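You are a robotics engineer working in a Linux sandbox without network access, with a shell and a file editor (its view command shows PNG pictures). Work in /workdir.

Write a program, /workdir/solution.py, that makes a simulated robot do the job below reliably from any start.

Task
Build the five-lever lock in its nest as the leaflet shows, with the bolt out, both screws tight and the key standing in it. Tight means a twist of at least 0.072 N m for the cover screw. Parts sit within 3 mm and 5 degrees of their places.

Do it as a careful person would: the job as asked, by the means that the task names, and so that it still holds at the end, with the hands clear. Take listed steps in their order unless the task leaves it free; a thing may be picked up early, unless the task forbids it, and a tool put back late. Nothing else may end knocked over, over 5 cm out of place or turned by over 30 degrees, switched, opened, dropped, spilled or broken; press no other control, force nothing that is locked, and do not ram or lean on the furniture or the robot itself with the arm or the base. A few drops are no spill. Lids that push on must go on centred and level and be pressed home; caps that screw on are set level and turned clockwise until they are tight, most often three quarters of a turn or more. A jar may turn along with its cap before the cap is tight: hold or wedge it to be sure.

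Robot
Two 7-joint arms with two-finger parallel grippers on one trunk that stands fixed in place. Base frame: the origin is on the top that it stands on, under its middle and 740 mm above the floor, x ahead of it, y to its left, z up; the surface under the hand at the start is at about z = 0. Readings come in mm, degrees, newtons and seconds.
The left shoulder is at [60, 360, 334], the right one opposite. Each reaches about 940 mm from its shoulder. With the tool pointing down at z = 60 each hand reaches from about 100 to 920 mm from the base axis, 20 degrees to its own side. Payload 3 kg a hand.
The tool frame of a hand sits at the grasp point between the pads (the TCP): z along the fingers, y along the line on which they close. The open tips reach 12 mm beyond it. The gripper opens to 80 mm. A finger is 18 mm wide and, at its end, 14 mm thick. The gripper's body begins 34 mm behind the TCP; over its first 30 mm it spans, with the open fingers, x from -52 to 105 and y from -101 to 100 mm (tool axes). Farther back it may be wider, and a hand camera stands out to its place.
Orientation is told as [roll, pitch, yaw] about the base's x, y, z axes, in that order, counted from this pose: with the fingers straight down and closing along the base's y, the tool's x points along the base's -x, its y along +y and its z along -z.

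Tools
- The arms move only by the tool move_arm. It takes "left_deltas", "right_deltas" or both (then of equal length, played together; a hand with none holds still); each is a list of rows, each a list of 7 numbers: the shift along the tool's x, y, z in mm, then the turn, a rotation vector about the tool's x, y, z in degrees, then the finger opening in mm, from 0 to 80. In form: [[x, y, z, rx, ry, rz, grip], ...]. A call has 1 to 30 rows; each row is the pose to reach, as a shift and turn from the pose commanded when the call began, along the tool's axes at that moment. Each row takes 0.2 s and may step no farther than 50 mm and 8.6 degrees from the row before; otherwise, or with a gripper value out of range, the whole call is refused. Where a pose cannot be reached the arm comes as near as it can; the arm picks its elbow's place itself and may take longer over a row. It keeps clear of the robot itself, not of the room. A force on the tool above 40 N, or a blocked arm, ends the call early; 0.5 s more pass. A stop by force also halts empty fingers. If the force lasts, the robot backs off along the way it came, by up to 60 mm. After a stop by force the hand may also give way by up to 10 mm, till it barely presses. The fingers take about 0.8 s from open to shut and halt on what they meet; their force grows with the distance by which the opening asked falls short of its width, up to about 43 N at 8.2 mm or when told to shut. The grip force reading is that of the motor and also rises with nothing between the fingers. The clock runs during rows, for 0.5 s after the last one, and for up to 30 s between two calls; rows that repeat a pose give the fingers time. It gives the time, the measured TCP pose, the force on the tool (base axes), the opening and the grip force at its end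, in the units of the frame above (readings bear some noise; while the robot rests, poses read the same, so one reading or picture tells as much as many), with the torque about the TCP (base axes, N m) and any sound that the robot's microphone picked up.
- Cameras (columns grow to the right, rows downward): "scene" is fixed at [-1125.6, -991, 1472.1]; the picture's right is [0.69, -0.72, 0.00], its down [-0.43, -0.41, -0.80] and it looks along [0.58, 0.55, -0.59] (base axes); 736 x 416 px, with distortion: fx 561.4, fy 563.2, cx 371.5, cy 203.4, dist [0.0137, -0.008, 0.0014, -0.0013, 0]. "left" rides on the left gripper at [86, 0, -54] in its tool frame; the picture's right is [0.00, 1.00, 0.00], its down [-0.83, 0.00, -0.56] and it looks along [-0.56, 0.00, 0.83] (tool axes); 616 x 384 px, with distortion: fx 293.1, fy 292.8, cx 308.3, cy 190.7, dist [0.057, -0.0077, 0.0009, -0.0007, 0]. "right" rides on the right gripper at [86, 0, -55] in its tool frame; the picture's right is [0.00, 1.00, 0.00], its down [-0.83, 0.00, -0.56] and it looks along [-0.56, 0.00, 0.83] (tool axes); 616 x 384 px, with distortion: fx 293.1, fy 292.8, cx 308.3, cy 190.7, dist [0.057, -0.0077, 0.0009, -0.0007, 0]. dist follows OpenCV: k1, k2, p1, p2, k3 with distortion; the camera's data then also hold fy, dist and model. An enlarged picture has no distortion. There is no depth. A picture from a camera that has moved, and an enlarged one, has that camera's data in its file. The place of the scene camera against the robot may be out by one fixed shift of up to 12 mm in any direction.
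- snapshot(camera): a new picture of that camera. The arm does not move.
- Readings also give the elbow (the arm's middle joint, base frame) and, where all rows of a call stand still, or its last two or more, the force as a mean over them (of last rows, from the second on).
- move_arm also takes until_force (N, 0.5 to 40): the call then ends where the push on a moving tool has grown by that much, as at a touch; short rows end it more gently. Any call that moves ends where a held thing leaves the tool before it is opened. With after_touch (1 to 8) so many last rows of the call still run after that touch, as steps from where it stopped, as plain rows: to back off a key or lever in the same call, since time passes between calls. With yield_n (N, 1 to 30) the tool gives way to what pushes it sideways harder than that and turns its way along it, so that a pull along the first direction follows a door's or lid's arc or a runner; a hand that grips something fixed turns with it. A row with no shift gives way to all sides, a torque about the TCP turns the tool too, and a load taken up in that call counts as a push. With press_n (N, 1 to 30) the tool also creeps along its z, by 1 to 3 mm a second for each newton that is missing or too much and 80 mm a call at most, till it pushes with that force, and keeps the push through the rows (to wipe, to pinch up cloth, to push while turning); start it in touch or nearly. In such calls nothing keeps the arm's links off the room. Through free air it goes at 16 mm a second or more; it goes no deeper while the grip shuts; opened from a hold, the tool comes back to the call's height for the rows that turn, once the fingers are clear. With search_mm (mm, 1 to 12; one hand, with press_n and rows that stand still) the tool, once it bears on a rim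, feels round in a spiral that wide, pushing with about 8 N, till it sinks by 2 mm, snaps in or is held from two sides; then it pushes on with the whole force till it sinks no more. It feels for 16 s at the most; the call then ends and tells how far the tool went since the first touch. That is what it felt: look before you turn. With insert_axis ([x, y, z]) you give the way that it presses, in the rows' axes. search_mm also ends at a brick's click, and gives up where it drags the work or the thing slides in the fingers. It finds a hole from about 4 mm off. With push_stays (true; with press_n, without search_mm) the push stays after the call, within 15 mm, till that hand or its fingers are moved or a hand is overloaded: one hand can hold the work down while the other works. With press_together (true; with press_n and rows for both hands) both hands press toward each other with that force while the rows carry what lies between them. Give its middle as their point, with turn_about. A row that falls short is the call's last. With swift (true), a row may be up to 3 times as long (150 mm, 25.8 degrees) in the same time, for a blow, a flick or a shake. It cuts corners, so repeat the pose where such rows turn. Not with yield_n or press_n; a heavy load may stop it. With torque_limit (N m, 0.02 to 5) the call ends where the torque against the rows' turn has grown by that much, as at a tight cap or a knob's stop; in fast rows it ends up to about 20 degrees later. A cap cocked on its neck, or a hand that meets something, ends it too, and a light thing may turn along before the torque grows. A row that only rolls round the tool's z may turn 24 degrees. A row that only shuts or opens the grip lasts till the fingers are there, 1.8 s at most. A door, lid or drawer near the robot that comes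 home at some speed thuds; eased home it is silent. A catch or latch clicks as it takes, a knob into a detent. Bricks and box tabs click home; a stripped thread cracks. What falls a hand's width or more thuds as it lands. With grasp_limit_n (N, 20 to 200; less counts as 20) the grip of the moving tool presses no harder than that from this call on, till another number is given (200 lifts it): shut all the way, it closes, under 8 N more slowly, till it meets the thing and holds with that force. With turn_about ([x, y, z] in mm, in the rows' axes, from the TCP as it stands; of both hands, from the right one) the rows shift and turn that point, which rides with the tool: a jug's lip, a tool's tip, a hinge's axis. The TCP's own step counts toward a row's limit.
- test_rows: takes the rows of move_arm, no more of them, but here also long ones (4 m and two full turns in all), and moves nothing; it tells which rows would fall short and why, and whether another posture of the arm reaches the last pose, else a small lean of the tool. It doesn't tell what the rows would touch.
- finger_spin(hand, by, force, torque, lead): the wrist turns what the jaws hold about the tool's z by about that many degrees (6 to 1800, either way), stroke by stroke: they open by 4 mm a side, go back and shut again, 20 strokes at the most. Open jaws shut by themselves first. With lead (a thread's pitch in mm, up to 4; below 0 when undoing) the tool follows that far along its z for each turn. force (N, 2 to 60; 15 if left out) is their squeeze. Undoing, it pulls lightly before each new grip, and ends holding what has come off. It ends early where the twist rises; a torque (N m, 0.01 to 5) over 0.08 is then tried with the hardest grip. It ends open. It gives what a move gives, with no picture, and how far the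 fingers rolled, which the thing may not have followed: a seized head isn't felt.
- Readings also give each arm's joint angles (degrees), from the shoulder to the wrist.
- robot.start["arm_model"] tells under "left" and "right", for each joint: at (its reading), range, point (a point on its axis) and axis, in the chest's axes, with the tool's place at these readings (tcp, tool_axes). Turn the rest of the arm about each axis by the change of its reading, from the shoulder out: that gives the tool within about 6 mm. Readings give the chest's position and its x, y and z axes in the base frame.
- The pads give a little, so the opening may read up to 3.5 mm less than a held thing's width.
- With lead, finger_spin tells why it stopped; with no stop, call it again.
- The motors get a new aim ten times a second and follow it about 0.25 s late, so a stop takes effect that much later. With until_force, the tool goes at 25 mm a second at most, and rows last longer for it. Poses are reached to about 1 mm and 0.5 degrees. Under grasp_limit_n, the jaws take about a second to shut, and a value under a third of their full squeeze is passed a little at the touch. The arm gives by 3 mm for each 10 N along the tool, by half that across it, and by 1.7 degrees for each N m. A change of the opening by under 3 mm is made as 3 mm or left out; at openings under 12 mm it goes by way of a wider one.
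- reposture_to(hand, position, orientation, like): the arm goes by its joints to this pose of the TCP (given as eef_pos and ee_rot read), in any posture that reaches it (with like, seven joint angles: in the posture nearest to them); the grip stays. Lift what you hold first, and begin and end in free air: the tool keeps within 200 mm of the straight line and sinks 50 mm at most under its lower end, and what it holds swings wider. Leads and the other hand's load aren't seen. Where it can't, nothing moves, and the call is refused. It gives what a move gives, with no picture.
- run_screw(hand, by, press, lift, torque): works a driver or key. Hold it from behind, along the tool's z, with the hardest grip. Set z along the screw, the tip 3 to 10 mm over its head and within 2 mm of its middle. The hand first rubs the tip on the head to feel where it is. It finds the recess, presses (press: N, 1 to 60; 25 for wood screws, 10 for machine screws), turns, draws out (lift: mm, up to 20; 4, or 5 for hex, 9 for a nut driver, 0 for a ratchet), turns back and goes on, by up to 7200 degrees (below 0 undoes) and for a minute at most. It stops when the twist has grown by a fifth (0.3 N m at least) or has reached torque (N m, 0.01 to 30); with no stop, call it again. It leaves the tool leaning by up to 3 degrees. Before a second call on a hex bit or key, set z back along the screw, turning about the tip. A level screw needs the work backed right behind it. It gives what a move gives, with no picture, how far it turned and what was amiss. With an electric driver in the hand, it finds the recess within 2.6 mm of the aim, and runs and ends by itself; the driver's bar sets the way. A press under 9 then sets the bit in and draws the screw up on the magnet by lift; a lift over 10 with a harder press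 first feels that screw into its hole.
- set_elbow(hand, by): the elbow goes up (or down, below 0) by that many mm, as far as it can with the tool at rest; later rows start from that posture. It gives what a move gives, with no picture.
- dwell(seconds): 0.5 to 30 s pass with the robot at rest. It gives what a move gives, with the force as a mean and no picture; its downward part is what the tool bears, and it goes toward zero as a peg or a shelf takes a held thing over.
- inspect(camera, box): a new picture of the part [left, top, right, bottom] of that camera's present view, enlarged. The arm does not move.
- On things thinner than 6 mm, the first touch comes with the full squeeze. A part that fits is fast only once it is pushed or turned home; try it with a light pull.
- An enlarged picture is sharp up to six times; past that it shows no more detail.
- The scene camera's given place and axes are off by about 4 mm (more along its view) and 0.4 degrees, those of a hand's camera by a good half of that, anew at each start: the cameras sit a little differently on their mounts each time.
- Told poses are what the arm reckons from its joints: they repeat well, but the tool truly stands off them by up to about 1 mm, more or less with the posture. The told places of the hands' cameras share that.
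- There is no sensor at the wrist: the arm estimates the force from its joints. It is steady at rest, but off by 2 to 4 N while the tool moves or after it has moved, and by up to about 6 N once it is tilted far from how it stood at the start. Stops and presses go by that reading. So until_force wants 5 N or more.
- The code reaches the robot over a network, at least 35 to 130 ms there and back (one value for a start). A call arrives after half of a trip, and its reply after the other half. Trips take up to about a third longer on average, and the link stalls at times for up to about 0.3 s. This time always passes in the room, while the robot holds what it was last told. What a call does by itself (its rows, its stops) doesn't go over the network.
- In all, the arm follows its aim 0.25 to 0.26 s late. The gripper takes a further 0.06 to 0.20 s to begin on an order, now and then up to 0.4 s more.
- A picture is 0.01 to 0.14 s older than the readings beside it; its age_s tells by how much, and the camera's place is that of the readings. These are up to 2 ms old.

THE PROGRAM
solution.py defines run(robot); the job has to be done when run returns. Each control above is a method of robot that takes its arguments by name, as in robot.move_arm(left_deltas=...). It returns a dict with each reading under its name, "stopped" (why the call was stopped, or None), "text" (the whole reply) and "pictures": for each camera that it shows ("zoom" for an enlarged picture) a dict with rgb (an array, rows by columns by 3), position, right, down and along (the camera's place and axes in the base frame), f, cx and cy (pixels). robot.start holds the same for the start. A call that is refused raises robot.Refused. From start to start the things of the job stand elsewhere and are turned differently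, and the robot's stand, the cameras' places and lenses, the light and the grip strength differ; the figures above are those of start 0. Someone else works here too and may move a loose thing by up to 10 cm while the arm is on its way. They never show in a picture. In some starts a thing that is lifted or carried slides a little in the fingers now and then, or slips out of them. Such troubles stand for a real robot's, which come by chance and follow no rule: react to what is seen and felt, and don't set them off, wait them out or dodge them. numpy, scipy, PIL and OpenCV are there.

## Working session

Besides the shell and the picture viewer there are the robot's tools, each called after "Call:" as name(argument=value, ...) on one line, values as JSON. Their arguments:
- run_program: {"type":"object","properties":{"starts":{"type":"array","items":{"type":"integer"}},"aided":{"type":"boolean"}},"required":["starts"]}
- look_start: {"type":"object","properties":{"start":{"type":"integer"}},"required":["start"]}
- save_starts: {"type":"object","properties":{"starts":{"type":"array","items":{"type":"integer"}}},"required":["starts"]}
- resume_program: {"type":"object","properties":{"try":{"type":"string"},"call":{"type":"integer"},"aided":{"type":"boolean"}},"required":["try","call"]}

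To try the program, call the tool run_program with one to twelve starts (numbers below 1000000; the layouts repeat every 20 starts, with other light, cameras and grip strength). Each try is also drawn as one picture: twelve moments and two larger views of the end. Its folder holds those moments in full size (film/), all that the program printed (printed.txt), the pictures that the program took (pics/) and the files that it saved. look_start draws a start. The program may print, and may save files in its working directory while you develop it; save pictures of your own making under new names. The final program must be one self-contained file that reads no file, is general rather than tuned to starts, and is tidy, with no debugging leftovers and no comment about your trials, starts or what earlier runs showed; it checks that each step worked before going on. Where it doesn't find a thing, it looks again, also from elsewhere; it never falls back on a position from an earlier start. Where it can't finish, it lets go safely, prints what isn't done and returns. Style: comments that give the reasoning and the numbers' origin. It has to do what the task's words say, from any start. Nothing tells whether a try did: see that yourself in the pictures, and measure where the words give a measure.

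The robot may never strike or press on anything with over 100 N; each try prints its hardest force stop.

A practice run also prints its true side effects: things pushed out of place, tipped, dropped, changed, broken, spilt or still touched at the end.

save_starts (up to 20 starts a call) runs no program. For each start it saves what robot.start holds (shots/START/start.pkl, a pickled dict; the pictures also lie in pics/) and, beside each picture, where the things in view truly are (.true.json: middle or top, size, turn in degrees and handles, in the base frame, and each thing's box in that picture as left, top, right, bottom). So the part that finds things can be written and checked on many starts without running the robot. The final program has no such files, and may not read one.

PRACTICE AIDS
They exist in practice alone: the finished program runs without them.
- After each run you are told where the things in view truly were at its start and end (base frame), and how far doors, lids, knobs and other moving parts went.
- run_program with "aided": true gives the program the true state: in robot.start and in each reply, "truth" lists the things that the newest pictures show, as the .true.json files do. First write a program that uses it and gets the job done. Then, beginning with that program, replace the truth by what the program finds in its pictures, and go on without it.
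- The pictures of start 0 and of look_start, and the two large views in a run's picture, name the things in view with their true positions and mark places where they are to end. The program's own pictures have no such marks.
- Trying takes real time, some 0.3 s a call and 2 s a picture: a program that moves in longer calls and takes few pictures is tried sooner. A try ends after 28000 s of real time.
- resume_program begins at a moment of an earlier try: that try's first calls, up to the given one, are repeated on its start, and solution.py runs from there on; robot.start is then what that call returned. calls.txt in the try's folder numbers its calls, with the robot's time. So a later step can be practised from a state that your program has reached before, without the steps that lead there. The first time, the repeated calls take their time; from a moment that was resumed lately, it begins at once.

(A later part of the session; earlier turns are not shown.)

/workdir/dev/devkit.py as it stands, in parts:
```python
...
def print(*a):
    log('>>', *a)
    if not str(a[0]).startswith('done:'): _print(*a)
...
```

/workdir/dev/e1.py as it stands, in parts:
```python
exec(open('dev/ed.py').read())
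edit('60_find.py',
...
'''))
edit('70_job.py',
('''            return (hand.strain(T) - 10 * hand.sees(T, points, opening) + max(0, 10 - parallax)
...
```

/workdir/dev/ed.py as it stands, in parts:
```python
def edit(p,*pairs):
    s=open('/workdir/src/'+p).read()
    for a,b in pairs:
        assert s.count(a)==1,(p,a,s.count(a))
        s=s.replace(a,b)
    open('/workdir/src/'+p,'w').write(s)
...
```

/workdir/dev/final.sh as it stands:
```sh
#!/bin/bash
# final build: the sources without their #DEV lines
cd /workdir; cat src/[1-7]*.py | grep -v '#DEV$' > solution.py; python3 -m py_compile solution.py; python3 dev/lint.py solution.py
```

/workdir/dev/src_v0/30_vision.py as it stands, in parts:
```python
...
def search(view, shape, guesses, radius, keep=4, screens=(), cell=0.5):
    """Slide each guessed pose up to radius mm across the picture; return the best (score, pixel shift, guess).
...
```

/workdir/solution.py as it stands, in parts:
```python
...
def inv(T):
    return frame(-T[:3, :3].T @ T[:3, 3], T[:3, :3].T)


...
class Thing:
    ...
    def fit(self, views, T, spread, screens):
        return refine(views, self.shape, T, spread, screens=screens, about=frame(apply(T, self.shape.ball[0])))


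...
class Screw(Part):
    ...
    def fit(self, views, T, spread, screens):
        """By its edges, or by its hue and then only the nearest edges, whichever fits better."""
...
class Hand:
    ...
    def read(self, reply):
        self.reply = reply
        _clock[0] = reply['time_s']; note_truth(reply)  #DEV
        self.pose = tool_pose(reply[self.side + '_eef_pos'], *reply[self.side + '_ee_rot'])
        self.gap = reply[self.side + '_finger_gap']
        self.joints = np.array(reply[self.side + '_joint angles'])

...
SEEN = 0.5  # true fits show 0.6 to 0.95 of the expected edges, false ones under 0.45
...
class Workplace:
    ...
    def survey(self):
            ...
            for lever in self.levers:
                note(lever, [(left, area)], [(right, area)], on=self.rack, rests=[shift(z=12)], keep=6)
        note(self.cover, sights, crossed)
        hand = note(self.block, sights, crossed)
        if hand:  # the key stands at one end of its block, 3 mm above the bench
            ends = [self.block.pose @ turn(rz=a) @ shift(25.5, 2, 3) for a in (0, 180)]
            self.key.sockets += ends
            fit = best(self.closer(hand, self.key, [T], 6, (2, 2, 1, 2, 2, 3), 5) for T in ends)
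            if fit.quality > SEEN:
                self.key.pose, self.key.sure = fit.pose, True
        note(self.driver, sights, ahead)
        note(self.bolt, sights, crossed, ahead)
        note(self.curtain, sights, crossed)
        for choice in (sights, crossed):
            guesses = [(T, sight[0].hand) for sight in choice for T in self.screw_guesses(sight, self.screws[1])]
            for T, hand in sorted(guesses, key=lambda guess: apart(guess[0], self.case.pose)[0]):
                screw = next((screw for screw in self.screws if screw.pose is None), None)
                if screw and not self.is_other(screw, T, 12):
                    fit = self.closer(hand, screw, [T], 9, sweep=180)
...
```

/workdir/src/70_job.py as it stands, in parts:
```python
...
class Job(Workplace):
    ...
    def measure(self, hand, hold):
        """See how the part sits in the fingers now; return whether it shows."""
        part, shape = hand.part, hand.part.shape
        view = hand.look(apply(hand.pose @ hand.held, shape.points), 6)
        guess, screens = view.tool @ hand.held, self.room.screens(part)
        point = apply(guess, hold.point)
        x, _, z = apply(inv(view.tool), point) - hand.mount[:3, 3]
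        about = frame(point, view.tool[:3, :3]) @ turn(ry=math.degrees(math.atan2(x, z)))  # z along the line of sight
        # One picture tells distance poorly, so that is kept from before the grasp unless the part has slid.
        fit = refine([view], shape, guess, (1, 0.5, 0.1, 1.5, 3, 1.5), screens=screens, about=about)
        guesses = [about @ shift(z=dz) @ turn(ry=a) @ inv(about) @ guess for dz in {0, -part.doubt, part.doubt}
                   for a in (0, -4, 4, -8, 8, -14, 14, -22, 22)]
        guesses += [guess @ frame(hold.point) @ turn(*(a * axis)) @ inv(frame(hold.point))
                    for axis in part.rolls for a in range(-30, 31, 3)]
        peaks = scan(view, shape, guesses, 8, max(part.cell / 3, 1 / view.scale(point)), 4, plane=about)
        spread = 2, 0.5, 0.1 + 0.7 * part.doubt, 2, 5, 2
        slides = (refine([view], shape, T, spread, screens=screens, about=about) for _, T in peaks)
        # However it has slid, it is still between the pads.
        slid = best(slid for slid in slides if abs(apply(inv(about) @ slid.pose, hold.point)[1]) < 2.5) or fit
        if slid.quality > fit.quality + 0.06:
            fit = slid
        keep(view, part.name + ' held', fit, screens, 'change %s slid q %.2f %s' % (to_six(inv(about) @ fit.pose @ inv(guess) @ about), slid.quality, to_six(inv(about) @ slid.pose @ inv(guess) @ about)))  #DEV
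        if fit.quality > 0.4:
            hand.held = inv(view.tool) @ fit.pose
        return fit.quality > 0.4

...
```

```bash
cd /workdir && sed -n 1,235p src/60_find.py
```

```text
# ----------------------------------------------------------------------------------------------
# The workplace: getting about and finding things
# ----------------------------------------------------------------------------------------------

# How far a guessed pose is likely to be off, along and about x, y and z.
LYING = (3, 3, 0.7, 0.25, 0.25, 5)  # the arm's own error leaves the bench's height and tilt a little open
ANYHOW = (3, 3, 4, 8, 8, 5)  # it may lean on something

SEEN = 0.5  # true fits show 0.6 to 0.95 of the expected edges, false ones under 0.45
CERTAIN = 1.4  # a merit (0 to 2) that false fits hardly reach even in a wide search


class Workplace:
    """Both hands, and what is known about the things round them."""

    def __init__(self, robot):
        self.hands = self.left, self.right = Hand(robot, 'left'), Hand(robot, 'right')
        self.leaflet, self.carton = Thing('leaflet', LEAFLET, 8), Thing('carton', CARTON, 4)
        self.nest, self.case = Thing('nest', NEST), Thing('case', CASE, 2.5)
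        self.rack, self.block = Thing('rack', RACK), Thing('key block', BLOCK, 2.5)
        self.driver = Thing('screwdriver', DRIVER, rests=[shift(z=6) @ turn(ry=87)])
        self.bolt, self.curtain, self.cover, self.key = Bolt(), Curtain(), Cover(), Key()
        self.levers = [Lever(colour, level) for level, colour in enumerate(LEVERS)]
        self.screws = [Screw('%s screw' % which, boss) for which, boss in zip(('first', 'second'), BOSSES)]
        self.parts = [self.bolt, *self.levers, self.curtain, self.cover, *self.screws, self.key]  # steps 2 to 11
        self.feet = [Thing('arm', ARM_FOOT, pose=shift(*hand.shoulder[:2]) @ shift(-10)) for hand in self.hands]
        self.tall = [self.leaflet, self.carton, Thing('mast', MAST, pose=np.eye(4)), *self.feet]
        self.room = Room([*self.tall, self.nest, self.case, self.rack, self.block, self.driver, *self.parts])
        self.done = set()  # the parts that are in the lock
        self.sightings = []  # all poses at which the case has been seen

    # -- getting about

    def has_room(self, hand, poses, opening, room, *without):
        """Whether the hand keeps this much room at all these poses."""
        return all(self.room.clearance(hand.body(T, opening), *without) > room for T in poses)

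    def way(self, hand, A, B, opening):
        """Poses from A up, across as low as is clear, and down to B; None if there is no way.

        A load travels low, so that it comes to no harm if it slips.
        """
        low, wanted = (min(A[2, 3], B[2, 3]), 10) if hand.part else (70, 25)

        def wall_room(sag):
            poses = hand.arc_way(A, B, low, 60, sag)
            return min(35, *(self.room.to_walls(hand.body(T, opening)) for T in poses)) - sag / 3

        sag = max(range(0, 201, 25), key=wall_room)
        for room, top in ((wanted, low + 160), (3, 450)):
            for height in np.arange(low, top, 12):
                if self.has_room(hand, hand.arc_way(A, B, height, 20, sag), opening, room, hand.part):
                    return hand.arc_way(A, B, height, 25 if hand.part else 40, sag)
        return None

    def elbow_room(self, hand, joints):
        """The room round the forearm; only the walls and the tall things come up to it."""
        return Room((self.leaflet, self.carton), self.room.corner).clearance(hand.links(joints))

    def awkwardness(self, hand, joints):
        """0 with the elbow straight above the arm and the links clear of everything; 1 is uneasy."""
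        _, shoulder, _, elbow, wrist, _, _ = hand.arm.place(joints)[1]
        across = np.cross(wrist - shoulder, Z)
        aside = (elbow - shoulder) @ across / np.linalg.norm(across)
        spare = np.minimum(joints - hand.arm.limits[:, 0], hand.arm.limits[:, 1] - joints)
        return (aside / 110) ** 2 + np.maximum(0, 5 - spare).sum() / 5 + max(0, 20 - self.elbow_room(hand, joints)) / 7

    def easiest(self, hand, joints, poses):
        """The least awkwardness through these poses, and the joints' track; it may begin with a new posture."""
        def tried(start, effort):
            track = hand.arm.follow(start, poses)
            return max(self.awkwardness(hand, q) for q in track[::-2]) + (track[-1][2] / 70) ** 2 + effort, track

        options = [tried(joints, 0)]
        for third in (0, -25, 25, -50, 50):
            if min(cost for cost, _ in options) > (1.2 if hand.part else 0.6):
                start = hand.arm.swivelled(joints, third)
                # On the way there the tool strays by about 10 mm for 40 degrees of joint 3.
                strays = [hand.arm.place(q)[0] for q in np.linspace(joints, start, 5)]
                room = min(self.room.clearance(hand.body(T, hand.opening), hand.part) for T in strays[1:4])
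                if apart(strays[-1], strays[0])[0] < 1 and room > 5:
                    options.append(tried(start, 0.3))
        return min(options, key=lambda option: option[0])

    def limber(self, hand, poses):
        """Give the arm, in free air, the posture from which it gets through these poses most easily.

        Returns whether it is at ease then.
        """
        cost, track = self.easiest(hand, hand.joints, [hand.aim, *poses])
        if track[0] is not hand.joints:
            q = hand.joints  #DEV
            hand.reposture(track[0], hand.aim)
            log('   limber', hand.side, '%.1f' % cost, q.round(), hand.joints.round(), 'REFUSED' if abs(hand.joints - track[0]).max() > 12 else '')  #DEV
        elif cost > 1.5: log('   awkward', hand.side, '%.1f' % cost, hand.joints.round())  #DEV
        return cost < 1.5 and abs(hand.joints - track[0]).max() < 12

    def travel(self, hand, target, opening=None):
        """Bring the tool to the target by a clear way, mending the arm's posture as it drifts."""
        opening = hand.opening if opening is None else opening
        across = self.way(hand, hand.aim, target, max(opening, hand.opening))
        if across is None:
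            raise Trouble('there is no clear way for the %s hand' % hand.side)
        pace = 25 if hand.part else 45
        up = steps(hand.aim, across[0], pace) + [across[0]]  # a repeated row keeps the arm from cutting the corner
        poses = up + [T for A, B in zip(across, across[1:]) for T in steps(A, B, 48, 8.4)]
        poses += [across[-1]] + steps(across[-1], target, pace)
        openings = [hand.opening] * len(up) + [opening] * (len(poses) - len(up))
        while poses:
            # A few rows at a time, since the controller also swerves from the other arm.
            n = 8 if self.limber(hand, poses) else 4
            track = hand.arm.follow(hand.joints, [hand.aim, *poses[:n]])
            room = [self.elbow_room(hand, joints) for joints in track]
            if min(room) < min(0, room[0] - 2):  # nothing would stop a forearm that hits a wall
                raise Trouble('there is no room for the %s elbow' % hand.side)
            if not hand.play(poses[:n], openings[:n]):
                raise Trouble('the %s arm was stopped on its way' % hand.side)
            if abs(track[-1] - hand.joints).max() > 12: log('   foretold', track[-1].round(), hand.joints.round())  #DEV
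            poses, openings = poses[n:], openings[n:]

    def unwind(self, hand):
        """Bring an arm that can't rise at ease, as when its wrist has flipped over, back to its usual posture."""
        usual = np.array([-hand.sign * hand.polar(hand.aim)[0], -20, 0, 140, 0, 60, -45])
        goal = hand.arm.place(usual)[0]
        if self.easiest(hand, hand.joints, [hand.aim, *hand.arc_way(hand.aim, goal, goal[2, 3], 40)])[0] < 2.5:
            return
        for dz in range(0, 151, 30):
            swing = np.linspace(hand.arm.follow(hand.joints, [hand.aim, raised(hand.aim, dz)])[-1], usual, 16)
            if (self.has_room(hand, [hand.arm.place(q)[0] for q in swing], hand.opening, 22)
                    and all(self.elbow_room(hand, q) > 0 for q in swing)):
                q = hand.joints  #DEV
                hand.rise(dz, 30)
                hand.reposture(usual, goal)
                log('   unwind', hand.side, dz, q.round(), hand.joints.round())  #DEV
                return

    def park(self, hand):
        """The left hand waits high up, since a wall stands at its side; the right one swings outward."""
        home = tool_pose((370, 400, 480)) if hand is self.left else tool_pose((340, -830, 430), yaw=-55)
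        if apart(hand.aim, home)[0] > 20:
            self.travel(hand, home, 80)

    def alone(self, hand):
        """Take the other hand out of this one's way."""
        self.park(self.right if hand is self.left else self.left)

    def crowding(self, hand, T):
        """0 away from the robot itself.

        The controller keeps a wrist about 250 mm from the other arm's shoulder, and the middles of the
        camera and of the hand's two ends 136 mm from the axis of an arm's foot.
        """
        other = self.right if hand is self.left else self.left
        bulges = apply(T, [(86, 0, -72), (0, -78, -60), (0, 78, -60)])
        if any(np.hypot(*(bulges - foot.pose[:3, 3])[:, :2].T).min() < 138 for foot in self.feet):
            return math.inf
        return max(0, 260 - np.linalg.norm(apply(T, (0, 0, -207)) - other.shoulder)) / 10

    def reaches(self, hand, targets, opening):
        """Whether the empty hand gets to the first of these poses and on through the others."""
        across = self.way(hand, hand.aim, targets[0], max(opening, hand.opening))
        if across is None:
            return False
        cost, track = self.easiest(hand, hand.joints, [hand.aim, *across, targets[0]])
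        if cost > 2.5 + self.awkwardness(hand, hand.joints) or self.easiest(hand, track[-1], targets)[0] > 2.5:
            log('   uneasy', hand.side, '%.1f' % cost, track[-1].round())  #DEV
            return False
        self.alone(hand)
        return hand.can_follow(across[::3] + across[-1:] + list(targets))

    def vantage(self, place, distance):
        """Bring a camera over this place, with room for a step aside; return its hand."""
        options = []
        for hand, pitch, yaw, more in itertools.product(self.hands, (25, 5), (0, 45, -45, 90, -90), (0, 90)):
            T = tool_pose((0, 0, 0), pitch=pitch, yaw=yaw)
            # The middle of what the fingers leave free lies 25 degrees from the tool's z.
            T[:3, 3] = place - apply(T, hand.mount[:3, 3] + (distance + more) * turn(ry=-25)[:3, 2])
            cost = hand.strain(T) + (25 - pitch) / 15 + abs(yaw) / 60 + more / 40 + apart(hand.aim, T)[0] / 200
            options.append((cost, hand, T))
        for cost, hand, T in sorted(options, key=lambda option: option[0]):
            poses = [T, T @ shift(y=70)]
            if cost < math.inf and self.has_room(hand, poses, 80, 15) and self.reaches(hand, poses, 80):
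                with contextlib.suppress(Trouble):
                    self.travel(hand, T, 80)
                    return hand
        return None

    # -- finding

    @staticmethod
    def peaks(thing, sight, rests, mask, keep):
        """The best (score, pose) of a thing in the area (x0, x1, y0, y1) of a view, at any heading."""
        shape, cell, (view, (x0, x1, y0, y1)), peaks = thing.shape, thing.cell, sight, []
        nx, ny = (math.ceil(side / min(220 * cell, 320)) for side in (x1 - x0, y1 - y0))
        dx, dy = (x1 - x0) / nx, (y1 - y0) / ny
        for i, j, rest in itertools.product(range(nx), range(ny), rests):
            T = shift(*(np.array([x0 + (i + 0.5) * dx, y0 + (j + 0.5) * dy]) - apply(rest, shape.ball[0])[:2])) @ rest
            peaks += scan(view, shape, spun(shape, T, cell), max(dx, dy) / 2 + 5, cell, keep, mask)
        return sorted(peaks, key=lambda peak: -peak[0])

    def sweep(self, thing, sights, screens, rests=None, keep=3):
        """Search whole areas of views for a thing that lies as usual; return fits, the best first."""
        shape, cell, fits = thing.shape, thing.cell, []
        peaks = [(*peak, sight[0]) for sight in sights
                 for peak in self.peaks(thing, sight, rests or thing.rests[:1], sight[0].unexplained(screens), keep)]
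        for score, T, view in sorted(peaks, key=lambda peak: -peak[0])[:keep]:
            fine = max(cell / 2.5, 0.8)
            turned = spun(shape, T, fine, math.degrees(2.5 * cell / shape.ball[1]))
            T = scan(view, shape, turned, 3 * cell, fine, 1)[0][1]
            reaches = np.multiply((2, 1.2, 0.8, 0.5), max(fine, 1))
            fit = refine([view], shape, T, (cell, cell, 0.1, 0.1, 0.1, 2), reaches, screens)
            fit.merit = score + fit.quality
            if thing.matches(view, fit.pose):
                fits.append(fit)
        return sorted(fits, key=lambda fit: -fit.merit)

    @staticmethod
    def near(view, thing, guesses, reach, spread, sweep, screens, keep=6):
        """Fit the thing within reach mm of the guessed poses, turned by up to sweep degrees."""
        shape, cell = thing.shape, max(thing.cell / 2.5, 1 / view.scale(guesses[0][:3, 3]))
        starts = guesses[:1]
        for group in filter(None, (guesses[:2], guesses[2:])):  # the likeliest two must not be crowded out
            peaks = scan(view, shape, [U for T in group for U in spun(shape, T, cell, sweep)], reach, cell, keep)
            starts += [T for score, T in peaks if score > 0.7 * peaks[0][0]]
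        fits = [thing.fit([view], T, spread, screens) for T in starts]
        return best(fit for fit in fits if thing.matches(view, fit.pose))

    def closer(self, hand, thing, guesses, reach, spread=LYING, sweep=8, screens=None):
        """Take an enlarged picture and fit the thing near the guessed poses."""
        view = hand.look(np.concatenate([apply(T, thing.shape.points[::5]) for T in guesses]), reach)
        screens = self.room.screens(thing) if screens is None else screens
        fit = self.near(view, thing, guesses, reach, spread, sweep, screens)
        keep(view, thing.name, fit, screens)  #DEV
        return fit
```

```bash
cd /workdir && grep -n "class Key" -A75 src/40_room.py; grep -n "^class Part" -A75 src/40_room.py
```

```text
230:class Key(Part):
231-    """It is taken by the bow's rim, so that the camera sees its face and not just its edge."""
232-    pitches = (0, 10, 20, -10, 30, 40, -20, 46, -30)
233-    rolls = (X,)
234-    slack = 18  # with the jaws aslant, the lower one has to rise past the bow's widest part
235-    loose = (2.0, 3.0, 4, 2.5)  # one that stands on the curtain or the levers is 5 mm or more too high
236-
237-    def __init__(self):
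238-        rests = [np.eye(4), shift(z=3) @ turn(ry=90), shift(z=3) @ turn(ry=-90)]
239-        holds = [Hold((0, 0, 63.1), turn(rx=a)[:3, 1], 26, 6, 6) for a in (0, 28, -28)]
240-        super().__init__('key', KEY, 1.2, rests, holds, shift(*KEYHOLE, FLOOR), 36)  # the escutcheon is 33 mm up
241-        self.flats = self.rests[1:]
242-        self.sockets = []  # the poses in which it can stand: in its block and in the lock
243-        self.faces = Hold((0, 0, 63.1), X, 4, 8, 8)
244-
245-    def tidied(self, T):
246-        """The bit doesn't show once it is in a socket, but it goes in only one way round."""
247-        turned = T @ turn(rz=180)
248-        offsets = (apart(socket, turned) for socket in self.sockets)
249-        return turned if any(distance < 10 and angle < 30 for distance, angle in offsets) else T
250-
251-    def is_askew(self, case):
252-        """Whether it stands in the lock, and is only turned too far."""
253-        straight = self.pose @ turn(rz=-heading(inv(self.resting(case)) @ self.pose))
254-        return self.is_home(case, straight) and not self.is_home(case, self.pose)
255-
256-
257-def skin(*ranges, step):
258-    """Points on the faces of a box."""
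259-    P = np.stack(np.meshgrid(*(np.linspace(a, b, 1 + math.ceil((b - a) / step)) for a, b in ranges)), -1).reshape(-1, 3)
260-    return P[((P == P.min(0)) | (P == P.max(0))).any(1)]
261-
262-
263-def padded(points, room):
264-    """Points with a fourth column: the room that each should keep round it."""
265-    return np.c_[points, np.full(len(points), room)]
266-
267-
268-PAD = skin((-9, 9), (0, 14.5), (-5.7, 12), step=2.3)  # a fingertip, with y counted from its gripping face
269-
270-
271-@functools.lru_cache(maxsize=None)
272-def hand_skin(opening):
273-    """Points on the hand in the tool's frame, each with the room that it should keep."""
274-    shank = skin((-9.5, 9.5), (8, 15), (-36, -5.7), step=4)
275-    shank[:, 1] += (-5.7 - shank[:, 2]) / 30 * (14 + 11 * (shank[:, 1] - 8) / 7)
276-    finger = np.r_[padded(PAD, 0), padded(shank, 1.5)] + (0, opening / 2, 0, 0)
277-    camera = skin((24, 109), (-25, 25), (-90, -49), step=8)
278-    camera[:, 2] = np.minimum(camera[:, 2], np.interp(camera[:, 0], (95, 109), (-49, -68)))
279-    housing = skin((-24, 24), (-102, 102), (-100, -34), step=8)
280-    body = np.r_[housing, skin((-52.5, -30), (-16, 16), (-80, -45), step=8), camera]
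281-    wrist = [(x, y, z) for z in range(-260, -100, 15) for x, y in arc(0, 0, 50 if z > -150 else 62)]
282-    return np.r_[finger, finger * (1, -1, 1, 1), padded(body, 2), padded(wrist, 8)]
283-
284-
285-def moved(T, points):
286-    """Apply a pose to padded points."""
287-    return np.c_[apply(T, points[:, :3]), points[:, 3]]
288-
289-
290-def grasp(part, hold, sign, pitch, shut=False):
291-    """The tool's pose for this hold, leaning by pitch about the line on which the jaws close.
292-
293-    Once they are shut, the part has turned square to them.
294-    """
295-    y = part.pose[:3, :3] @ hold.axis * sign
296-    x = np.cross(y, Z) / np.linalg.norm(np.cross(y, Z))
297-    y = y if shut or abs(y[2]) > part.wobble else np.cross(Z, x)
298-    axes = np.c_[x, y, np.cross(x, y)]
299-    point = apply(part.pose, hold.point)
300-    below = min(hold.below, ((point - apply(part.pose, part.shape.points)) @ axes[:, 2]).max() + part.sink)
301-    tool = tool_pose((0, 0, 0), pitch=pitch)
302-    face = apply(tool, PAD[PAD[:, 1] == 0])
303-    lowest = face[:, 2].min()
304-    middle = face[face[:, 2] < lowest + below + hold.above, 0].mean()  # of the pads' share that bears
305-    return frame(point, turn(rz=0 if shut else hold.skew)[:3, :3] @ axes) @ shift(-middle, 0, -below - lowest) @ tool
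44:class Part(Thing):
45-    """A thing to build in.  place is given in the case's frame; it is lined up entry mm above that."""
46-    pitches = (20, 10, 30, 0, 40, -10, 46, -20, -30)  # best first: the camera sees more from higher up
47-    squeeze = 200  # N, the hardest grip
48-    sink = -0.6  # how far the fingertips may reach below its underside
49-    let_go = 0.0  # how far above its place it is released
50-    slack = 6  # how much the jaws open for that
51-    doubt = 4  # how far it may be seen to have slid along the camera's line of sight
52-    rolls = ()  # where it is round, it can roll between the pads about these axes of its own
53-    wobble = 0.25  # the sine of a tilt that level jaws still square up
54-    tip = 22  # from how steep a tilt it still falls flat when it is let go on the bench
55-    loose = (1.8, 1.6, 3, 4)  # how far off its place it may seem: sideways, in height, tilted and turned
56-
57-    def __init__(self, name, shape, cell, rests, holds, place, entry):
58-        super().__init__(name, shape, cell, rests)
59-        self.holds, self.place, self.entry = holds, place, entry
60-        self.flats = rests[:1]  # the ways in which it is put down on the bench
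61-        self.sure = False  # whether its pose is good enough to plan a grasp
62-
63-    def goals(self, case):
64-        """The poses to bring it to, each with a cost."""
65-        return [(case @ self.place, 0)]
66-
67-    def nearest_goal(self, goal, T):
68-        """Of the goals that are as good as this one, the one nearest to the pose T."""
69-        return goal
70-
71-    def resting(self, case):
72-        """Where it comes to lie once it is let go in its place."""
73-        return case @ self.place
74-
75-    def tidied(self, T):
76-        """Of the poses that look alike, the one that the holds are meant for."""
77-        return T
78-
79-    def is_home(self, case, T):
80-        """Within the task's 3 mm and 5 degrees; a part that hangs on a rim is 2.4 mm or more too high."""
81-        off = to_six(inv(self.resting(case)) @ T)
82-        return (np.abs([np.hypot(*off[:2]), off[2], np.hypot(*off[3:5]), off[5]]) < self.loose).all()
83-
84-    def set_downs(self, flat):
85-        """Poses on the bench from which it falls into this one, each with its tilt.
86-
87-        Near the bench the tool can swing through only 80 degrees, too few to right a part that has toppled.
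88-        """
89-        if self.pose[2, :3] @ flat[2, :3] > 0.7:
90-            return [(flat, 0)]
91-        about = frame(self.shape.ball[0])
92-        tilted = [(flat @ about @ turn(*(a * hold.axis)) @ inv(about), abs(a))
93-                  for hold in self.holds for a in np.multiply((-0.5, 0.5, -1, 1), self.tip)]
94-        return [(flat, 0)] + [(raised(T, -self.bottom(T)), a) for T, a in tilted]
95-
96-
97-class Bolt(Part):
98-    """It is taken by the heavy head; where that lies too near the robot, the stump will do."""
99-
100-    def __init__(self):
101-        rests = [np.eye(4), shift(z=13) @ turn(rx=90), shift(z=13) @ turn(rx=-90)]
102-        # On the head, the tips stay 6.5 mm up, clear of the tail and of the nest's brackets.
103-        holds = [Hold((-39.35, 0, 12), X, 35.3, 5.5, 6), *(Hold((x, 0, 12), Y, 26, 5.5, 6) for x in (-53.5, -29)),
104-                 *(Hold((4.2, 0, 10), axis, 4, 5.5, 5) for axis in (X, Y))]
105-        # Thrown out, it has the pivot in the far end of its slot.
106-        super().__init__('bolt', BOLT, 2.0, rests, holds, shift(-14.9, 12, FLOOR), 23.5)
107-
108-
109-class Lever(Part):
110-    sink = 1.8  # its edges are only 2 mm high
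111-    wobble = 0
112-    slack = 4  # the case's wall stands right behind one finger
113-    tip = 74
114-    loose = (2.0, 2.8, 3.5, 5)  # one that hangs on a pin is 5.7 mm or more too high
115-    # Colour of each dot against the brass round it: logarithms of the ratios in red, green and blue.
116-    DOTS = {'red': (-0.14, -1.01, -0.39), 'green': (-1.28, -0.25, -0.14), 'white': (-0.02, 0.16, 0.82),
117-            'blue': (-1.27, -0.65, 0.76), 'black': (-1.26, -1.08, -0.37)}
118-
119-    def __init__(self, colour, level):
```

```bash
cd /workdir && cat dev/l.sh | head; ls -d */ | head -20; ls -d tries/06[4-8]* 2>/dev/null | head -40
```

```text
#!/bin/bash
# l.sh run from to [width]
awk -v a=${2:-0} -v b=${3:-1e9} '$1>=a && $1<=b' /workdir/runs/$1/log.txt | grep -v -E "settle|cpu |  stroke" | sed -e 's/  */ /g; s/\[ /[/g; s/ \]/]/g' -e "s/'head pan, tilt: \[[-0-9., ]*\]',\?//; s/ \[\]$//" -e 's/stopped in row \([0-9]*\) ([a-z]* hand): the force on the tool changed.*/TOUCH row \1/; s/; another posture of the arm reaches the last pose/;AP/; s/ (1 is at the shoulder)//; s/[a-z]* hand would fall short://; s/the arm would meet/meets/; s/ and [0-9.]* degrees//; s/; no clear posture.*//; s/ score [0-9.]*$//; s/ slid q.*//' | cut -c1-${4:-190}
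__pycache__/
dev/
pics/
runs/
shots/
src/
start0/
```

```bash
cd /workdir && cat runs/06[0-8]_*/log.txt | grep " held" | head -3 | cut -c1-200; cat runs/06[0-8]_*/log.txt | grep " held" | python3 -c "
import sys,re,collections
d=collections.defaultdict(list)
for l in sys.stdin:
    m=re.search(r'(\w+(?: screw| lever)?) held.*? q ([0-9.]+)',l)
    if m: d[m.group(1).split()[-1]].append(float(m.group(2)))
for k,v in d.items(): print(k,len(v),sorted(v)[:14], 'median',sorted(v)[len(v)//2])
"
```

```text
 402.0    ! left [234.5 348.6  46. ] miss [-0.75  0.74 -0.64] F [-2.2, 0.0, -0.1] gap 0.0 16.8 q [ 10   8  -8 167   6  45  -1] ['head pan, tilt: [2.3, 70.4]', 'stopped in row 2 (left hand): the held t
 475.2    ! left [234.3  98.3  36.4] miss [ 0.8  1.1 -4.6] F [-0.8, -4.2, -1.2] gap 13.6 21.5 q [ 31  13  21 160  32  24  21] ['the left tool went since the first touch: [0.2, 1.2, -4.4]', 'head pan, 
 475.2    felt left [234.3  98.3  36.4] miss [0. 0. 0.] F [-0.8, -4.2, -1.2] gap 13.6 21.5 q [ 31  13  21 160  32  24  21] ['the left tool went since the first touch: [0.2, 1.2, -4.4]', 'head pan, til
```

```bash
cd /workdir && grep -h "held" runs/067_start221/log.txt | head -5 | cut -c1-220; grep -n "def keep" -A16 dev/devkit.py | head -40
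```

```text
  58.6    013_bolt_held q 0.93 [315.55 113.09  37.11   0.66  -1.13 -89.95] change [ 0.44 -0.01  1.52  0.41 -1.02 -0.09] slid q 0.93 [ 0.44 -0.01  1.52  0.41 -1.02 -0.09]
 100.9    019_red_lever_held q 0.98 [315.15  62.91  37.78  -0.02  -0.47 -88.59] change [ 1.67  0.02 -1.97  0.32  0.47 -0.37] slid q 0.98 [ 1.67  0.02 -1.97  0.32  0.47 -0.37]
 147.2    025_green_lever_held q 0.98 [316.27  65.89  38.55  -0.62   0.75 -87.76] change [-0.58 -0.01 -0.    0.08  0.23 -0.89] slid q 0.98 [-0.58 -0.05 -0.75  0.06  0.75 -0.97]
 176.8    031_white_lever_held q 0.96 [317.48  65.77  37.67   0.32  -0.15 -87.22] change [-0.38 -0.05  0.   -0.77  0.28 -0.81] slid q 0.97 [-0.39 -0.03  0.65 -0.81 -0.15 -0.75]
 205.9    037_blue_lever_held q 0.93 [316.87  64.47  38.3    0.21   1.02 -87.69] change [-0.84  0.09  0.02  0.33  0.92 -0.83] slid q 0.92 [-0.86  0.03  1.44 -0.15 -0.25 -0.71]
25:def keep_all(view, name, items, screens=()):
26-    name = _name(name); names = _shape_names()
27-    cv2.imwrite(name + '.jpg', overlay(view, items), [1, 90])
28-    pickle.dump(dict(pic=dict(png=cv2.imencode('.png', view.rgb)[1], f=view.focal, cx=view.centre[0], cy=view.centre[1]), eye=view.eye, tool=view.tool, gap=view.gap,
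29-                     poses=[(names.get(id(it[0])), it[1]) for it in items], screens=[(names.get(id(s)), T) for s, T in screens]), open(name + '.pkl', 'wb'))
30-    return name
31:def keep(view, name, fit, screens, note=''):
32-    name = keep_all(view, name, [(fit.shape, fit.pose, (0, 255, 0), screens)] if fit else [], screens)
33-    log('  ', name, *(['q %.2f' % fit.quality, to_six(fit.pose)] if fit else ['NONE']), note)
34:def keep_image(name, im): cv2.imwrite(_name(name) + '.png', np.clip(im, 0, 255).astype(np.uint8))
35-def extra(r):
36-    return [l[:160] for l in r['text'].split('\n') if not l.startswith(('left_', 'right_', 'chest', 'time_s', 'left joints', 'right joints', 'hardest press', 'stops so far'))]
37-def show(h, tag):
38-    log(tag, h.side, h.pose[:3, 3].round(1), 'miss', h.pose[:3, 3] - h.aim[:3, 3], 'F', h.reply[h.side + '_wrist_force'], 'gap', h.gap, h.reply[h.side + '_grasp_force'], 'q', np.round(h.joints).astype(int), extra(h.reply))
39-def checkpoint(job, name):
40-    log('cpu %.0f' % time.process_time())
41-
42-ONLY, DROPS, AREA, TIGHTEN = None, {}, (95, 115), True
43-def skipped(part): return ONLY is not None and not any(w in part.name for w in ONLY)
44-_drops = collections.Counter(); _rng = [None]
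45-def practice(job, part, task):
46-    if task == 'tighten' and not TIGHTEN:
47-        job.todo.pop(0); return True
48-def practice_drop(job, part, plan):
49-    """practice only: let the part fall somewhere round the lock"""
50-    n = next((n for w, n in DROPS.items() if w in part.name), 0)
--
83:def keep_round(sight, part, screens):
84-    name = keep_all(sight[0], 'round ' + part.name, [], screens)
85-    d = pickle.load(open(name + '.pkl', 'rb')); d.update(area=sight[1], truth=true_middles(part), last=part.pose); pickle.dump(d, open(name + '.pkl', 'wb'))
86-    log('  ', name, 'truth', *true_middles(part))
87-def watch_finder():
88-    """practice only: compare the finder with the truth, and help it out"""
89-    locate = Workplace.locate
90-    def checked(self, part):
91-        _last_drop[0] = _clock[0]; t0 = time.process_time()
92-        try: locate(self, part)
93-        except Trouble: pass
94-        truth = true_middles(part)
95-        if not truth:
```

```bash
cd /workdir && cat runs/06[0-8]_*/log.txt | grep "_held q" | python3 -c "
import sys,re,collections
d=collections.defaultdict(list)
for l in sys.stdin:
    m=re.search(r'\d+_(\w+)_held q ([0-9.]+)',l)
    if m: d[m.group(1).split('_')[-1]].append(float(m.group(2)))
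for k,v in d.items(): print(k,len(v),sorted(v)[:16], 'median',sorted(v)[len(v)//2])
"; grep -H "key_held q" runs/06[0-8]_*/log.txt | cut -c1-150 | sed 's/runs.//; s/.log.txt//; s/  */ /g' | awk '$5<0.75'
```

```text
cover 34 [0.77, 0.83, 0.83, 0.85, 0.86, 0.86, 0.86, 0.87, 0.88, 0.88, 0.88, 0.89, 0.89, 0.89, 0.91, 0.91] median 0.91
1 29 [0.34, 0.58, 0.64, 0.64, 0.65, 0.65, 0.67, 0.67, 0.68, 0.68, 0.68, 0.68, 0.69, 0.69, 0.71, 0.71] median 0.71
2 27 [0.38, 0.52, 0.54, 0.62, 0.64, 0.64, 0.65, 0.65, 0.66, 0.66, 0.67, 0.68, 0.69, 0.69, 0.7, 0.7] median 0.69
bolt 21 [0.72, 0.76, 0.76, 0.77, 0.78, 0.79, 0.81, 0.86, 0.86, 0.87, 0.87, 0.88, 0.9, 0.9, 0.9, 0.9] median 0.87
lever 106 [0.84, 0.87, 0.88, 0.9, 0.9, 0.92, 0.93, 0.93, 0.93, 0.93, 0.93, 0.93, 0.93, 0.93, 0.94, 0.94] median 0.97
curtain 27 [0.33, 0.93, 0.93, 0.94, 0.95, 0.95, 0.96, 0.96, 0.96, 0.97, 0.97, 0.97, 0.97, 0.97, 0.97, 0.97] median 0.97
key 36 [0.29, 0.42, 0.46, 0.57, 0.64, 0.72, 0.73, 0.79, 0.8, 0.8, 0.8, 0.81, 0.83, 0.84, 0.84, 0.84] median 0.87
screw 25 [0.36, 0.53, 0.59, 0.63, 0.66, 0.68, 0.68, 0.69, 0.7, 0.71, 0.71, 0.71, 0.71, 0.72, 0.73, 0.75] median 0.71
066_start212: 715.1 100_key_held q 0.29 [284.54 98.45 50.22 0.01 1.33 -88.92] change [ 0.29 -0.02 0. -0.73 -0.66 -1.09] slid 
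067_start221: 805.0 105_key_held q 0.57 [279.63 96.52 55.27 -4.2 4.05 -91.23] change [ 1.5 -2.16 -5.01 -4.89 0.06 1.98] slid 
068_start209: 688.4 100_key_held q 0.42 [283.36 144.12 50.08 -0.62 -0.79 -84.63] change [-0.15 -0.02 0. -0.14 0.65 -0.57] slid 
```

```bash
cd /workdir && cp -r src dev/src_v11 && python3 - <<'E'
exec(open('dev/ed.py').read())
edit('70_job.py',("""        if fit.quality > 0.4:
            hand.held = inv(view.tool) @ fit.pose
        return fit.quality > 0.4""","""        if fit.quality > SEEN:
            hand.held = inv(view.tool) @ fit.pose
        return fit.quality > SEEN"""))
E
dev/final.sh; wc solution.py; grep -n "log(\|show(\|keep(\|#DEV" solution.py | head
```

```text
unused in matches {'self', 'T', 'view'}
unused in nearest_goal {'self', 'T'}
unused in tidied {'self'}
unused in __init__ {'self'}
unused in __init__ {'self'}
unused in tidied {'self'}
unused in __init__ {'self'}
unused in likeness {'self'}
unused in fit {'self'}
unused in nearest_goal {'self'}
unused in tidied {'self'}
UNDEFINED self in top
2568 lines
  2567  17528 132627 solution.py
711:    hue = np.log(cv2.GaussianBlur(view.colours(view.project(grid)), (0, 0), 0.7) + 6)
888:        off = np.log(dot / brass) - np.array(list(self.DOTS.values()))
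2554:            red, _, blue = np.log(np.median(view.colours(view.project(rows)), 1) + 5).T
```

Call:
run_program(starts=[240,241])

```text
start 240: the program ran to its end; ended at 892 s after 650 calls; force stops 0; side effects: none; picture: runs/069_start240/film.png
truly, at the start (base frame, mm): deadbolt middle [79.0, -112.0, 9.0], turned 110.0 degrees; red-dot lever middle [260.0, 298.0, 13.0], turned 2.0 degrees; green-dot lever middle [260.0, 467.0, 13.0], turned -3.0 degrees; white-dot lever middle [260.0, 241.0, 13.0], turned 1.0 degrees; blue-dot lever middle [260.0, 413.0, 13.0], turned -1.0 degrees; black-dot lever middle [260.0, 354.0, 13.0], turned 3.0 degrees; keyhole curtain middle [261.0, -14.0, 9.0], turned -76.0 degrees; lock cover middle [215.0, -94.0, 7.0], turned -11.0 degrees; cover screw middle [120.0, -108.0, 4.0], turned -166.0 degrees; leaflet middle [476.0, 389.0, 133.0], turned -94.0 degrees; stock carton middle [600.0, -340.0, 45.0], turned -95.0 degrees; yellow screwdriver middle [362.0, -107.0, 15.0], turned -83.0 degrees
truly, at the end (base frame, mm): deadbolt middle [265.0, 113.0, 20.0], turned -90.0 degrees; lock cover middle [253.0, 98.0, 37.0], turned -90.0 degrees; lever key middle [234.0, 96.0, 49.0], turned -89.0 degrees; cover screw middle [284.0, 51.0, 28.0], turned -94.0 degrees; lock case middle [253.0, 98.0, 20.0], turned -90.0 degrees; yellow screwdriver middle [362.0, -107.0, 15.0], turned -83.0 degrees; leaflet middle [476.0, 389.0, 133.0], turned -94.0 degrees; white box front wall middle [303.0, -825.0, 2.0], turned to -0.0 degrees (shut 90.0, open 0.0); white box wall top middle [303.0, -795.0, 2.0], turned to -0.0 degrees (shut 90.0, open 0.0); white box inner wall middle [303.0, -766.0, 2.0],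 turned to -0.0 degrees (shut 90.0, open 0.0); white box left front ear middle [416.0, -826.0, 2.0], turned to -0.0 degrees (shut 90.0, open 0.0); white box middle [303.0, -923.0, 2.0], turned -180.0 degrees; steel stool middle [150.0, 150.0, -415.0], turned 110.0 degrees; white box left side middle [416.0, -923.0, 2.0], turned to -0.0 degrees (shut 90.0, open 0.0); leaflet middle [587.0, -980.0, 133.0], turned -90.0 degrees
truly, parts that move: white box front wall turns from 90 (shut) to 0 (open) degrees: -0 at the start, -0 to -0 on the way, -0 at the end; white box wall top turns from 90 (shut) to 0 (open) degrees: -0 at the start, -0 to -0 on the way, -0 at the end; white box inner wall turns from 90 (shut) to 0 (open) degrees: -0 at the start, -0 to -0 on the way, -0 at the end; white box left front ear turns from 90 (shut) to 0 (open) degrees: -0 at the start, -0 to -0 on the way, -0 at the end; white box left side turns from 90 (shut) to 0 (open) degrees: -0 at the start, -0 to -0 on the way, -0 at the end
done: put in the bolt
done: put in the red lever
done: put in the green lever
done: put in the white lever
done: put in the blue lever
done: put in the black lever
done: put in the curtain
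done: put in the cover
the fingers did not shut on the first screw
done: put in the first screw
done: put in the second screw
done: tighten the first screw
done: tighten the second screw
done: put in the key
done: check the bolt

start 241: the program ran to its end; ended at 1037 s after 690 calls; force stops 0; side effects: none; picture: runs/069_start241/film.png
truly, at the start (base frame, mm): deadbolt middle [372.0, -292.0, 9.0], turned -58.0 degrees; red-dot lever middle [310.0, 298.0, 13.0], turned 2.0 degrees; green-dot lever middle [310.0, 467.0, 13.0], turned -3.0 degrees; white-dot lever middle [310.0, 241.0, 13.0], turned 1.0 degrees; blue-dot lever middle [310.0, 413.0, 13.0], turned -1.0 degrees; black-dot lever middle [310.0, 354.0, 13.0], turned 3.0 degrees; keyhole curtain middle [164.0, 197.0, 9.0], turned 74.0 degrees; lock cover middle [57.0, -175.0, 7.0], turned 55.0 degrees; lever key middle [266.0, -273.0, 41.0], turned -90.0 degrees; cover screw middle [377.0, -99.0, 4.0], turned -43.0 degrees; leaflet middle [552.0, 240.0, 133.0], turned -91.0 degrees; stock carton middle [650.0, -340.0, 45.0], turned -95.0 degrees; yellow screwdriver middle [446.0, -92.0, 15.0], turned -91.0 degrees
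truly, at the end (base frame, mm): deadbolt middle [315.0, 114.0, 20.0], turned -90.0 degrees; lock cover middle [303.0, 99.0, 37.0], turned -90.0 degrees; lever key middle [284.0, 98.0, 49.0], turned -92.0 degrees; cover screw middle [334.0, 51.0, 28.0], turned -101.0 degrees; cover screw middle [272.0, 145.0, 28.0], turned -53.0 degrees; lock case middle [303.0, 98.0, 20.0], turned -90.0 degrees; leaflet middle [552.0, 240.0, 133.0], turned -91.0 degrees; yellow screwdriver middle [446.0, -92.0, 15.0], turned -91.0 degrees
done: put in the bolt
done: put in the red lever
done: put in the green lever
done: put in the white lever
done: put in the blue lever
done: put in the black lever
the curtain is not where it was
the right arm was stopped
the right arm was stopped on its way
done: put in the curtain
done: put in the cover
done: put in the first screw
the second screw does not look seated
done: put in the second screw
done: tighten the first screw
done: tighten the second screw
the key has slid too far in the fingers
done: put in the key
done: check the bolt
```

```bash
cd /workdir && python3 dev/v.py 069; cat dev/v.py | head -40; grep -v "^ *$" runs/069_start241/calls.txt | sed -n 1,3p | cut -c1-200
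```

```text
import sys,re,glob,cv2,numpy as np
# compact check of whole tries: offsets seen after placing, screw checks, and the last view of each
ims=[]
for d in sorted(glob.glob('runs/%s_start*'%sys.argv[1])):
    try: L=open(d+'/log.txt').read().split('\n')
    except OSError: L=[]
    off={}
    for l in L:
        m=re.search(r'placed (.*) off \[(.*)\]',l)
        if m: v=np.array(m.group(2).split(),float); off[m.group(1).replace(' lever','')]='%.1f/%+.1f/%.0f'%(np.hypot(*v[:2]),v[2],np.linalg.norm(v[3:]))
    if L: print(d[5:],' '.join('%s %s'%kv for kv in off.items()),'| like',re.findall(r'likeness (\S+)','\n'.join(L)),'heads',[x.split()[2] for x in re.findall(r'head .* off \[(.*)\]','\n'.join(L))],'done',sum('>> done' in l for l in L))
    p=sorted(f for f in glob.glob(d+'/pics/*.png') if 'zoom' in f)
    im=cv2.imread(p[-2]); cv2.putText(im,d[5:],(5,20),0,0.6,(0,255,255),1); ims.append(cv2.resize(im,(616,384)))
while len(ims)%3: ims.append(ims[0]*0)
cv2.imwrite('dev/m.png',np.vstack([np.hstack(ims[i:i+3]) for i in range(0,len(ims),3)]))
1 1.4 s move_arm
2 2.5 s move_arm
3 4.1 s move_arm
```

View /workdir/dev/m.png

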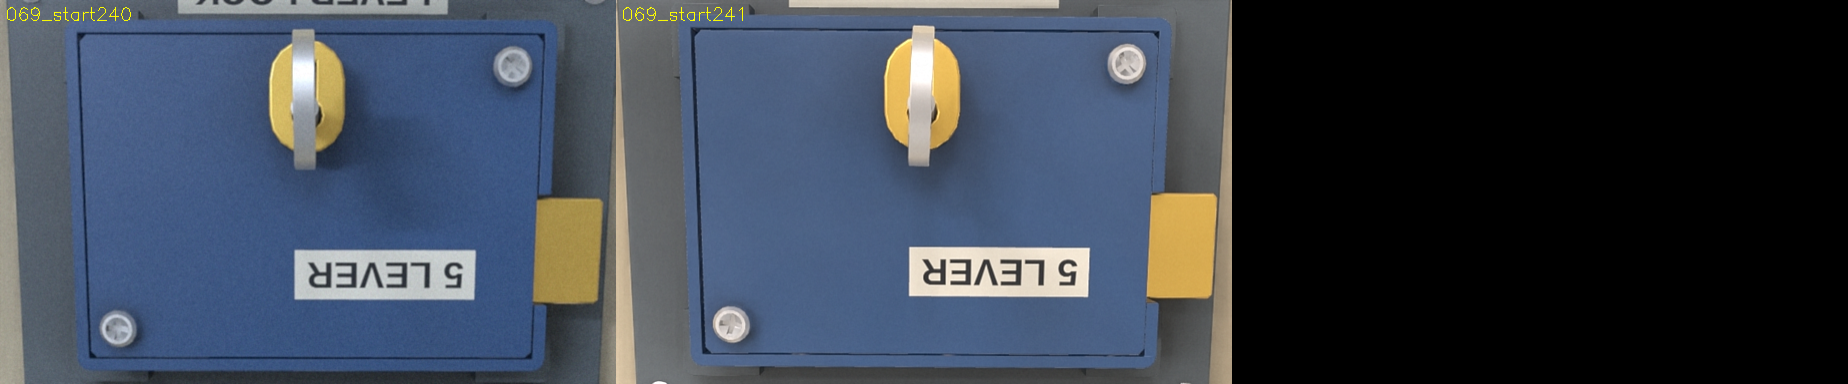

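```bash
cd /workdir && grep -v "move_arm$\|snapshot$\|inspect$\|test_rows$" runs/069_start241/calls.txt | cut -c1-220 | head -60; cat runs/069_start241/printed.txt | head -30
```

```text
375 516.9 s reposture_to
385 529.7 s reposture_to
443 589.9 s reposture_to
636 927.2 s reposture_to
661 997.7 s reposture_to
684 1028.0 s reposture_to
686 1032.9 s reposture_to
done: put in the bolt
done: put in the red lever
done: put in the green lever
done: put in the white lever
done: put in the blue lever
done: put in the black lever
the curtain is not where it was
the right arm was stopped
the right arm was stopped on its way
done: put in the curtain
done: put in the cover
done: put in the first screw
the second screw does not look seated
done: put in the second screw
done: tighten the first screw
done: tighten the second screw
the key has slid too far in the fingers
done: put in the key
done: check the bolt
```

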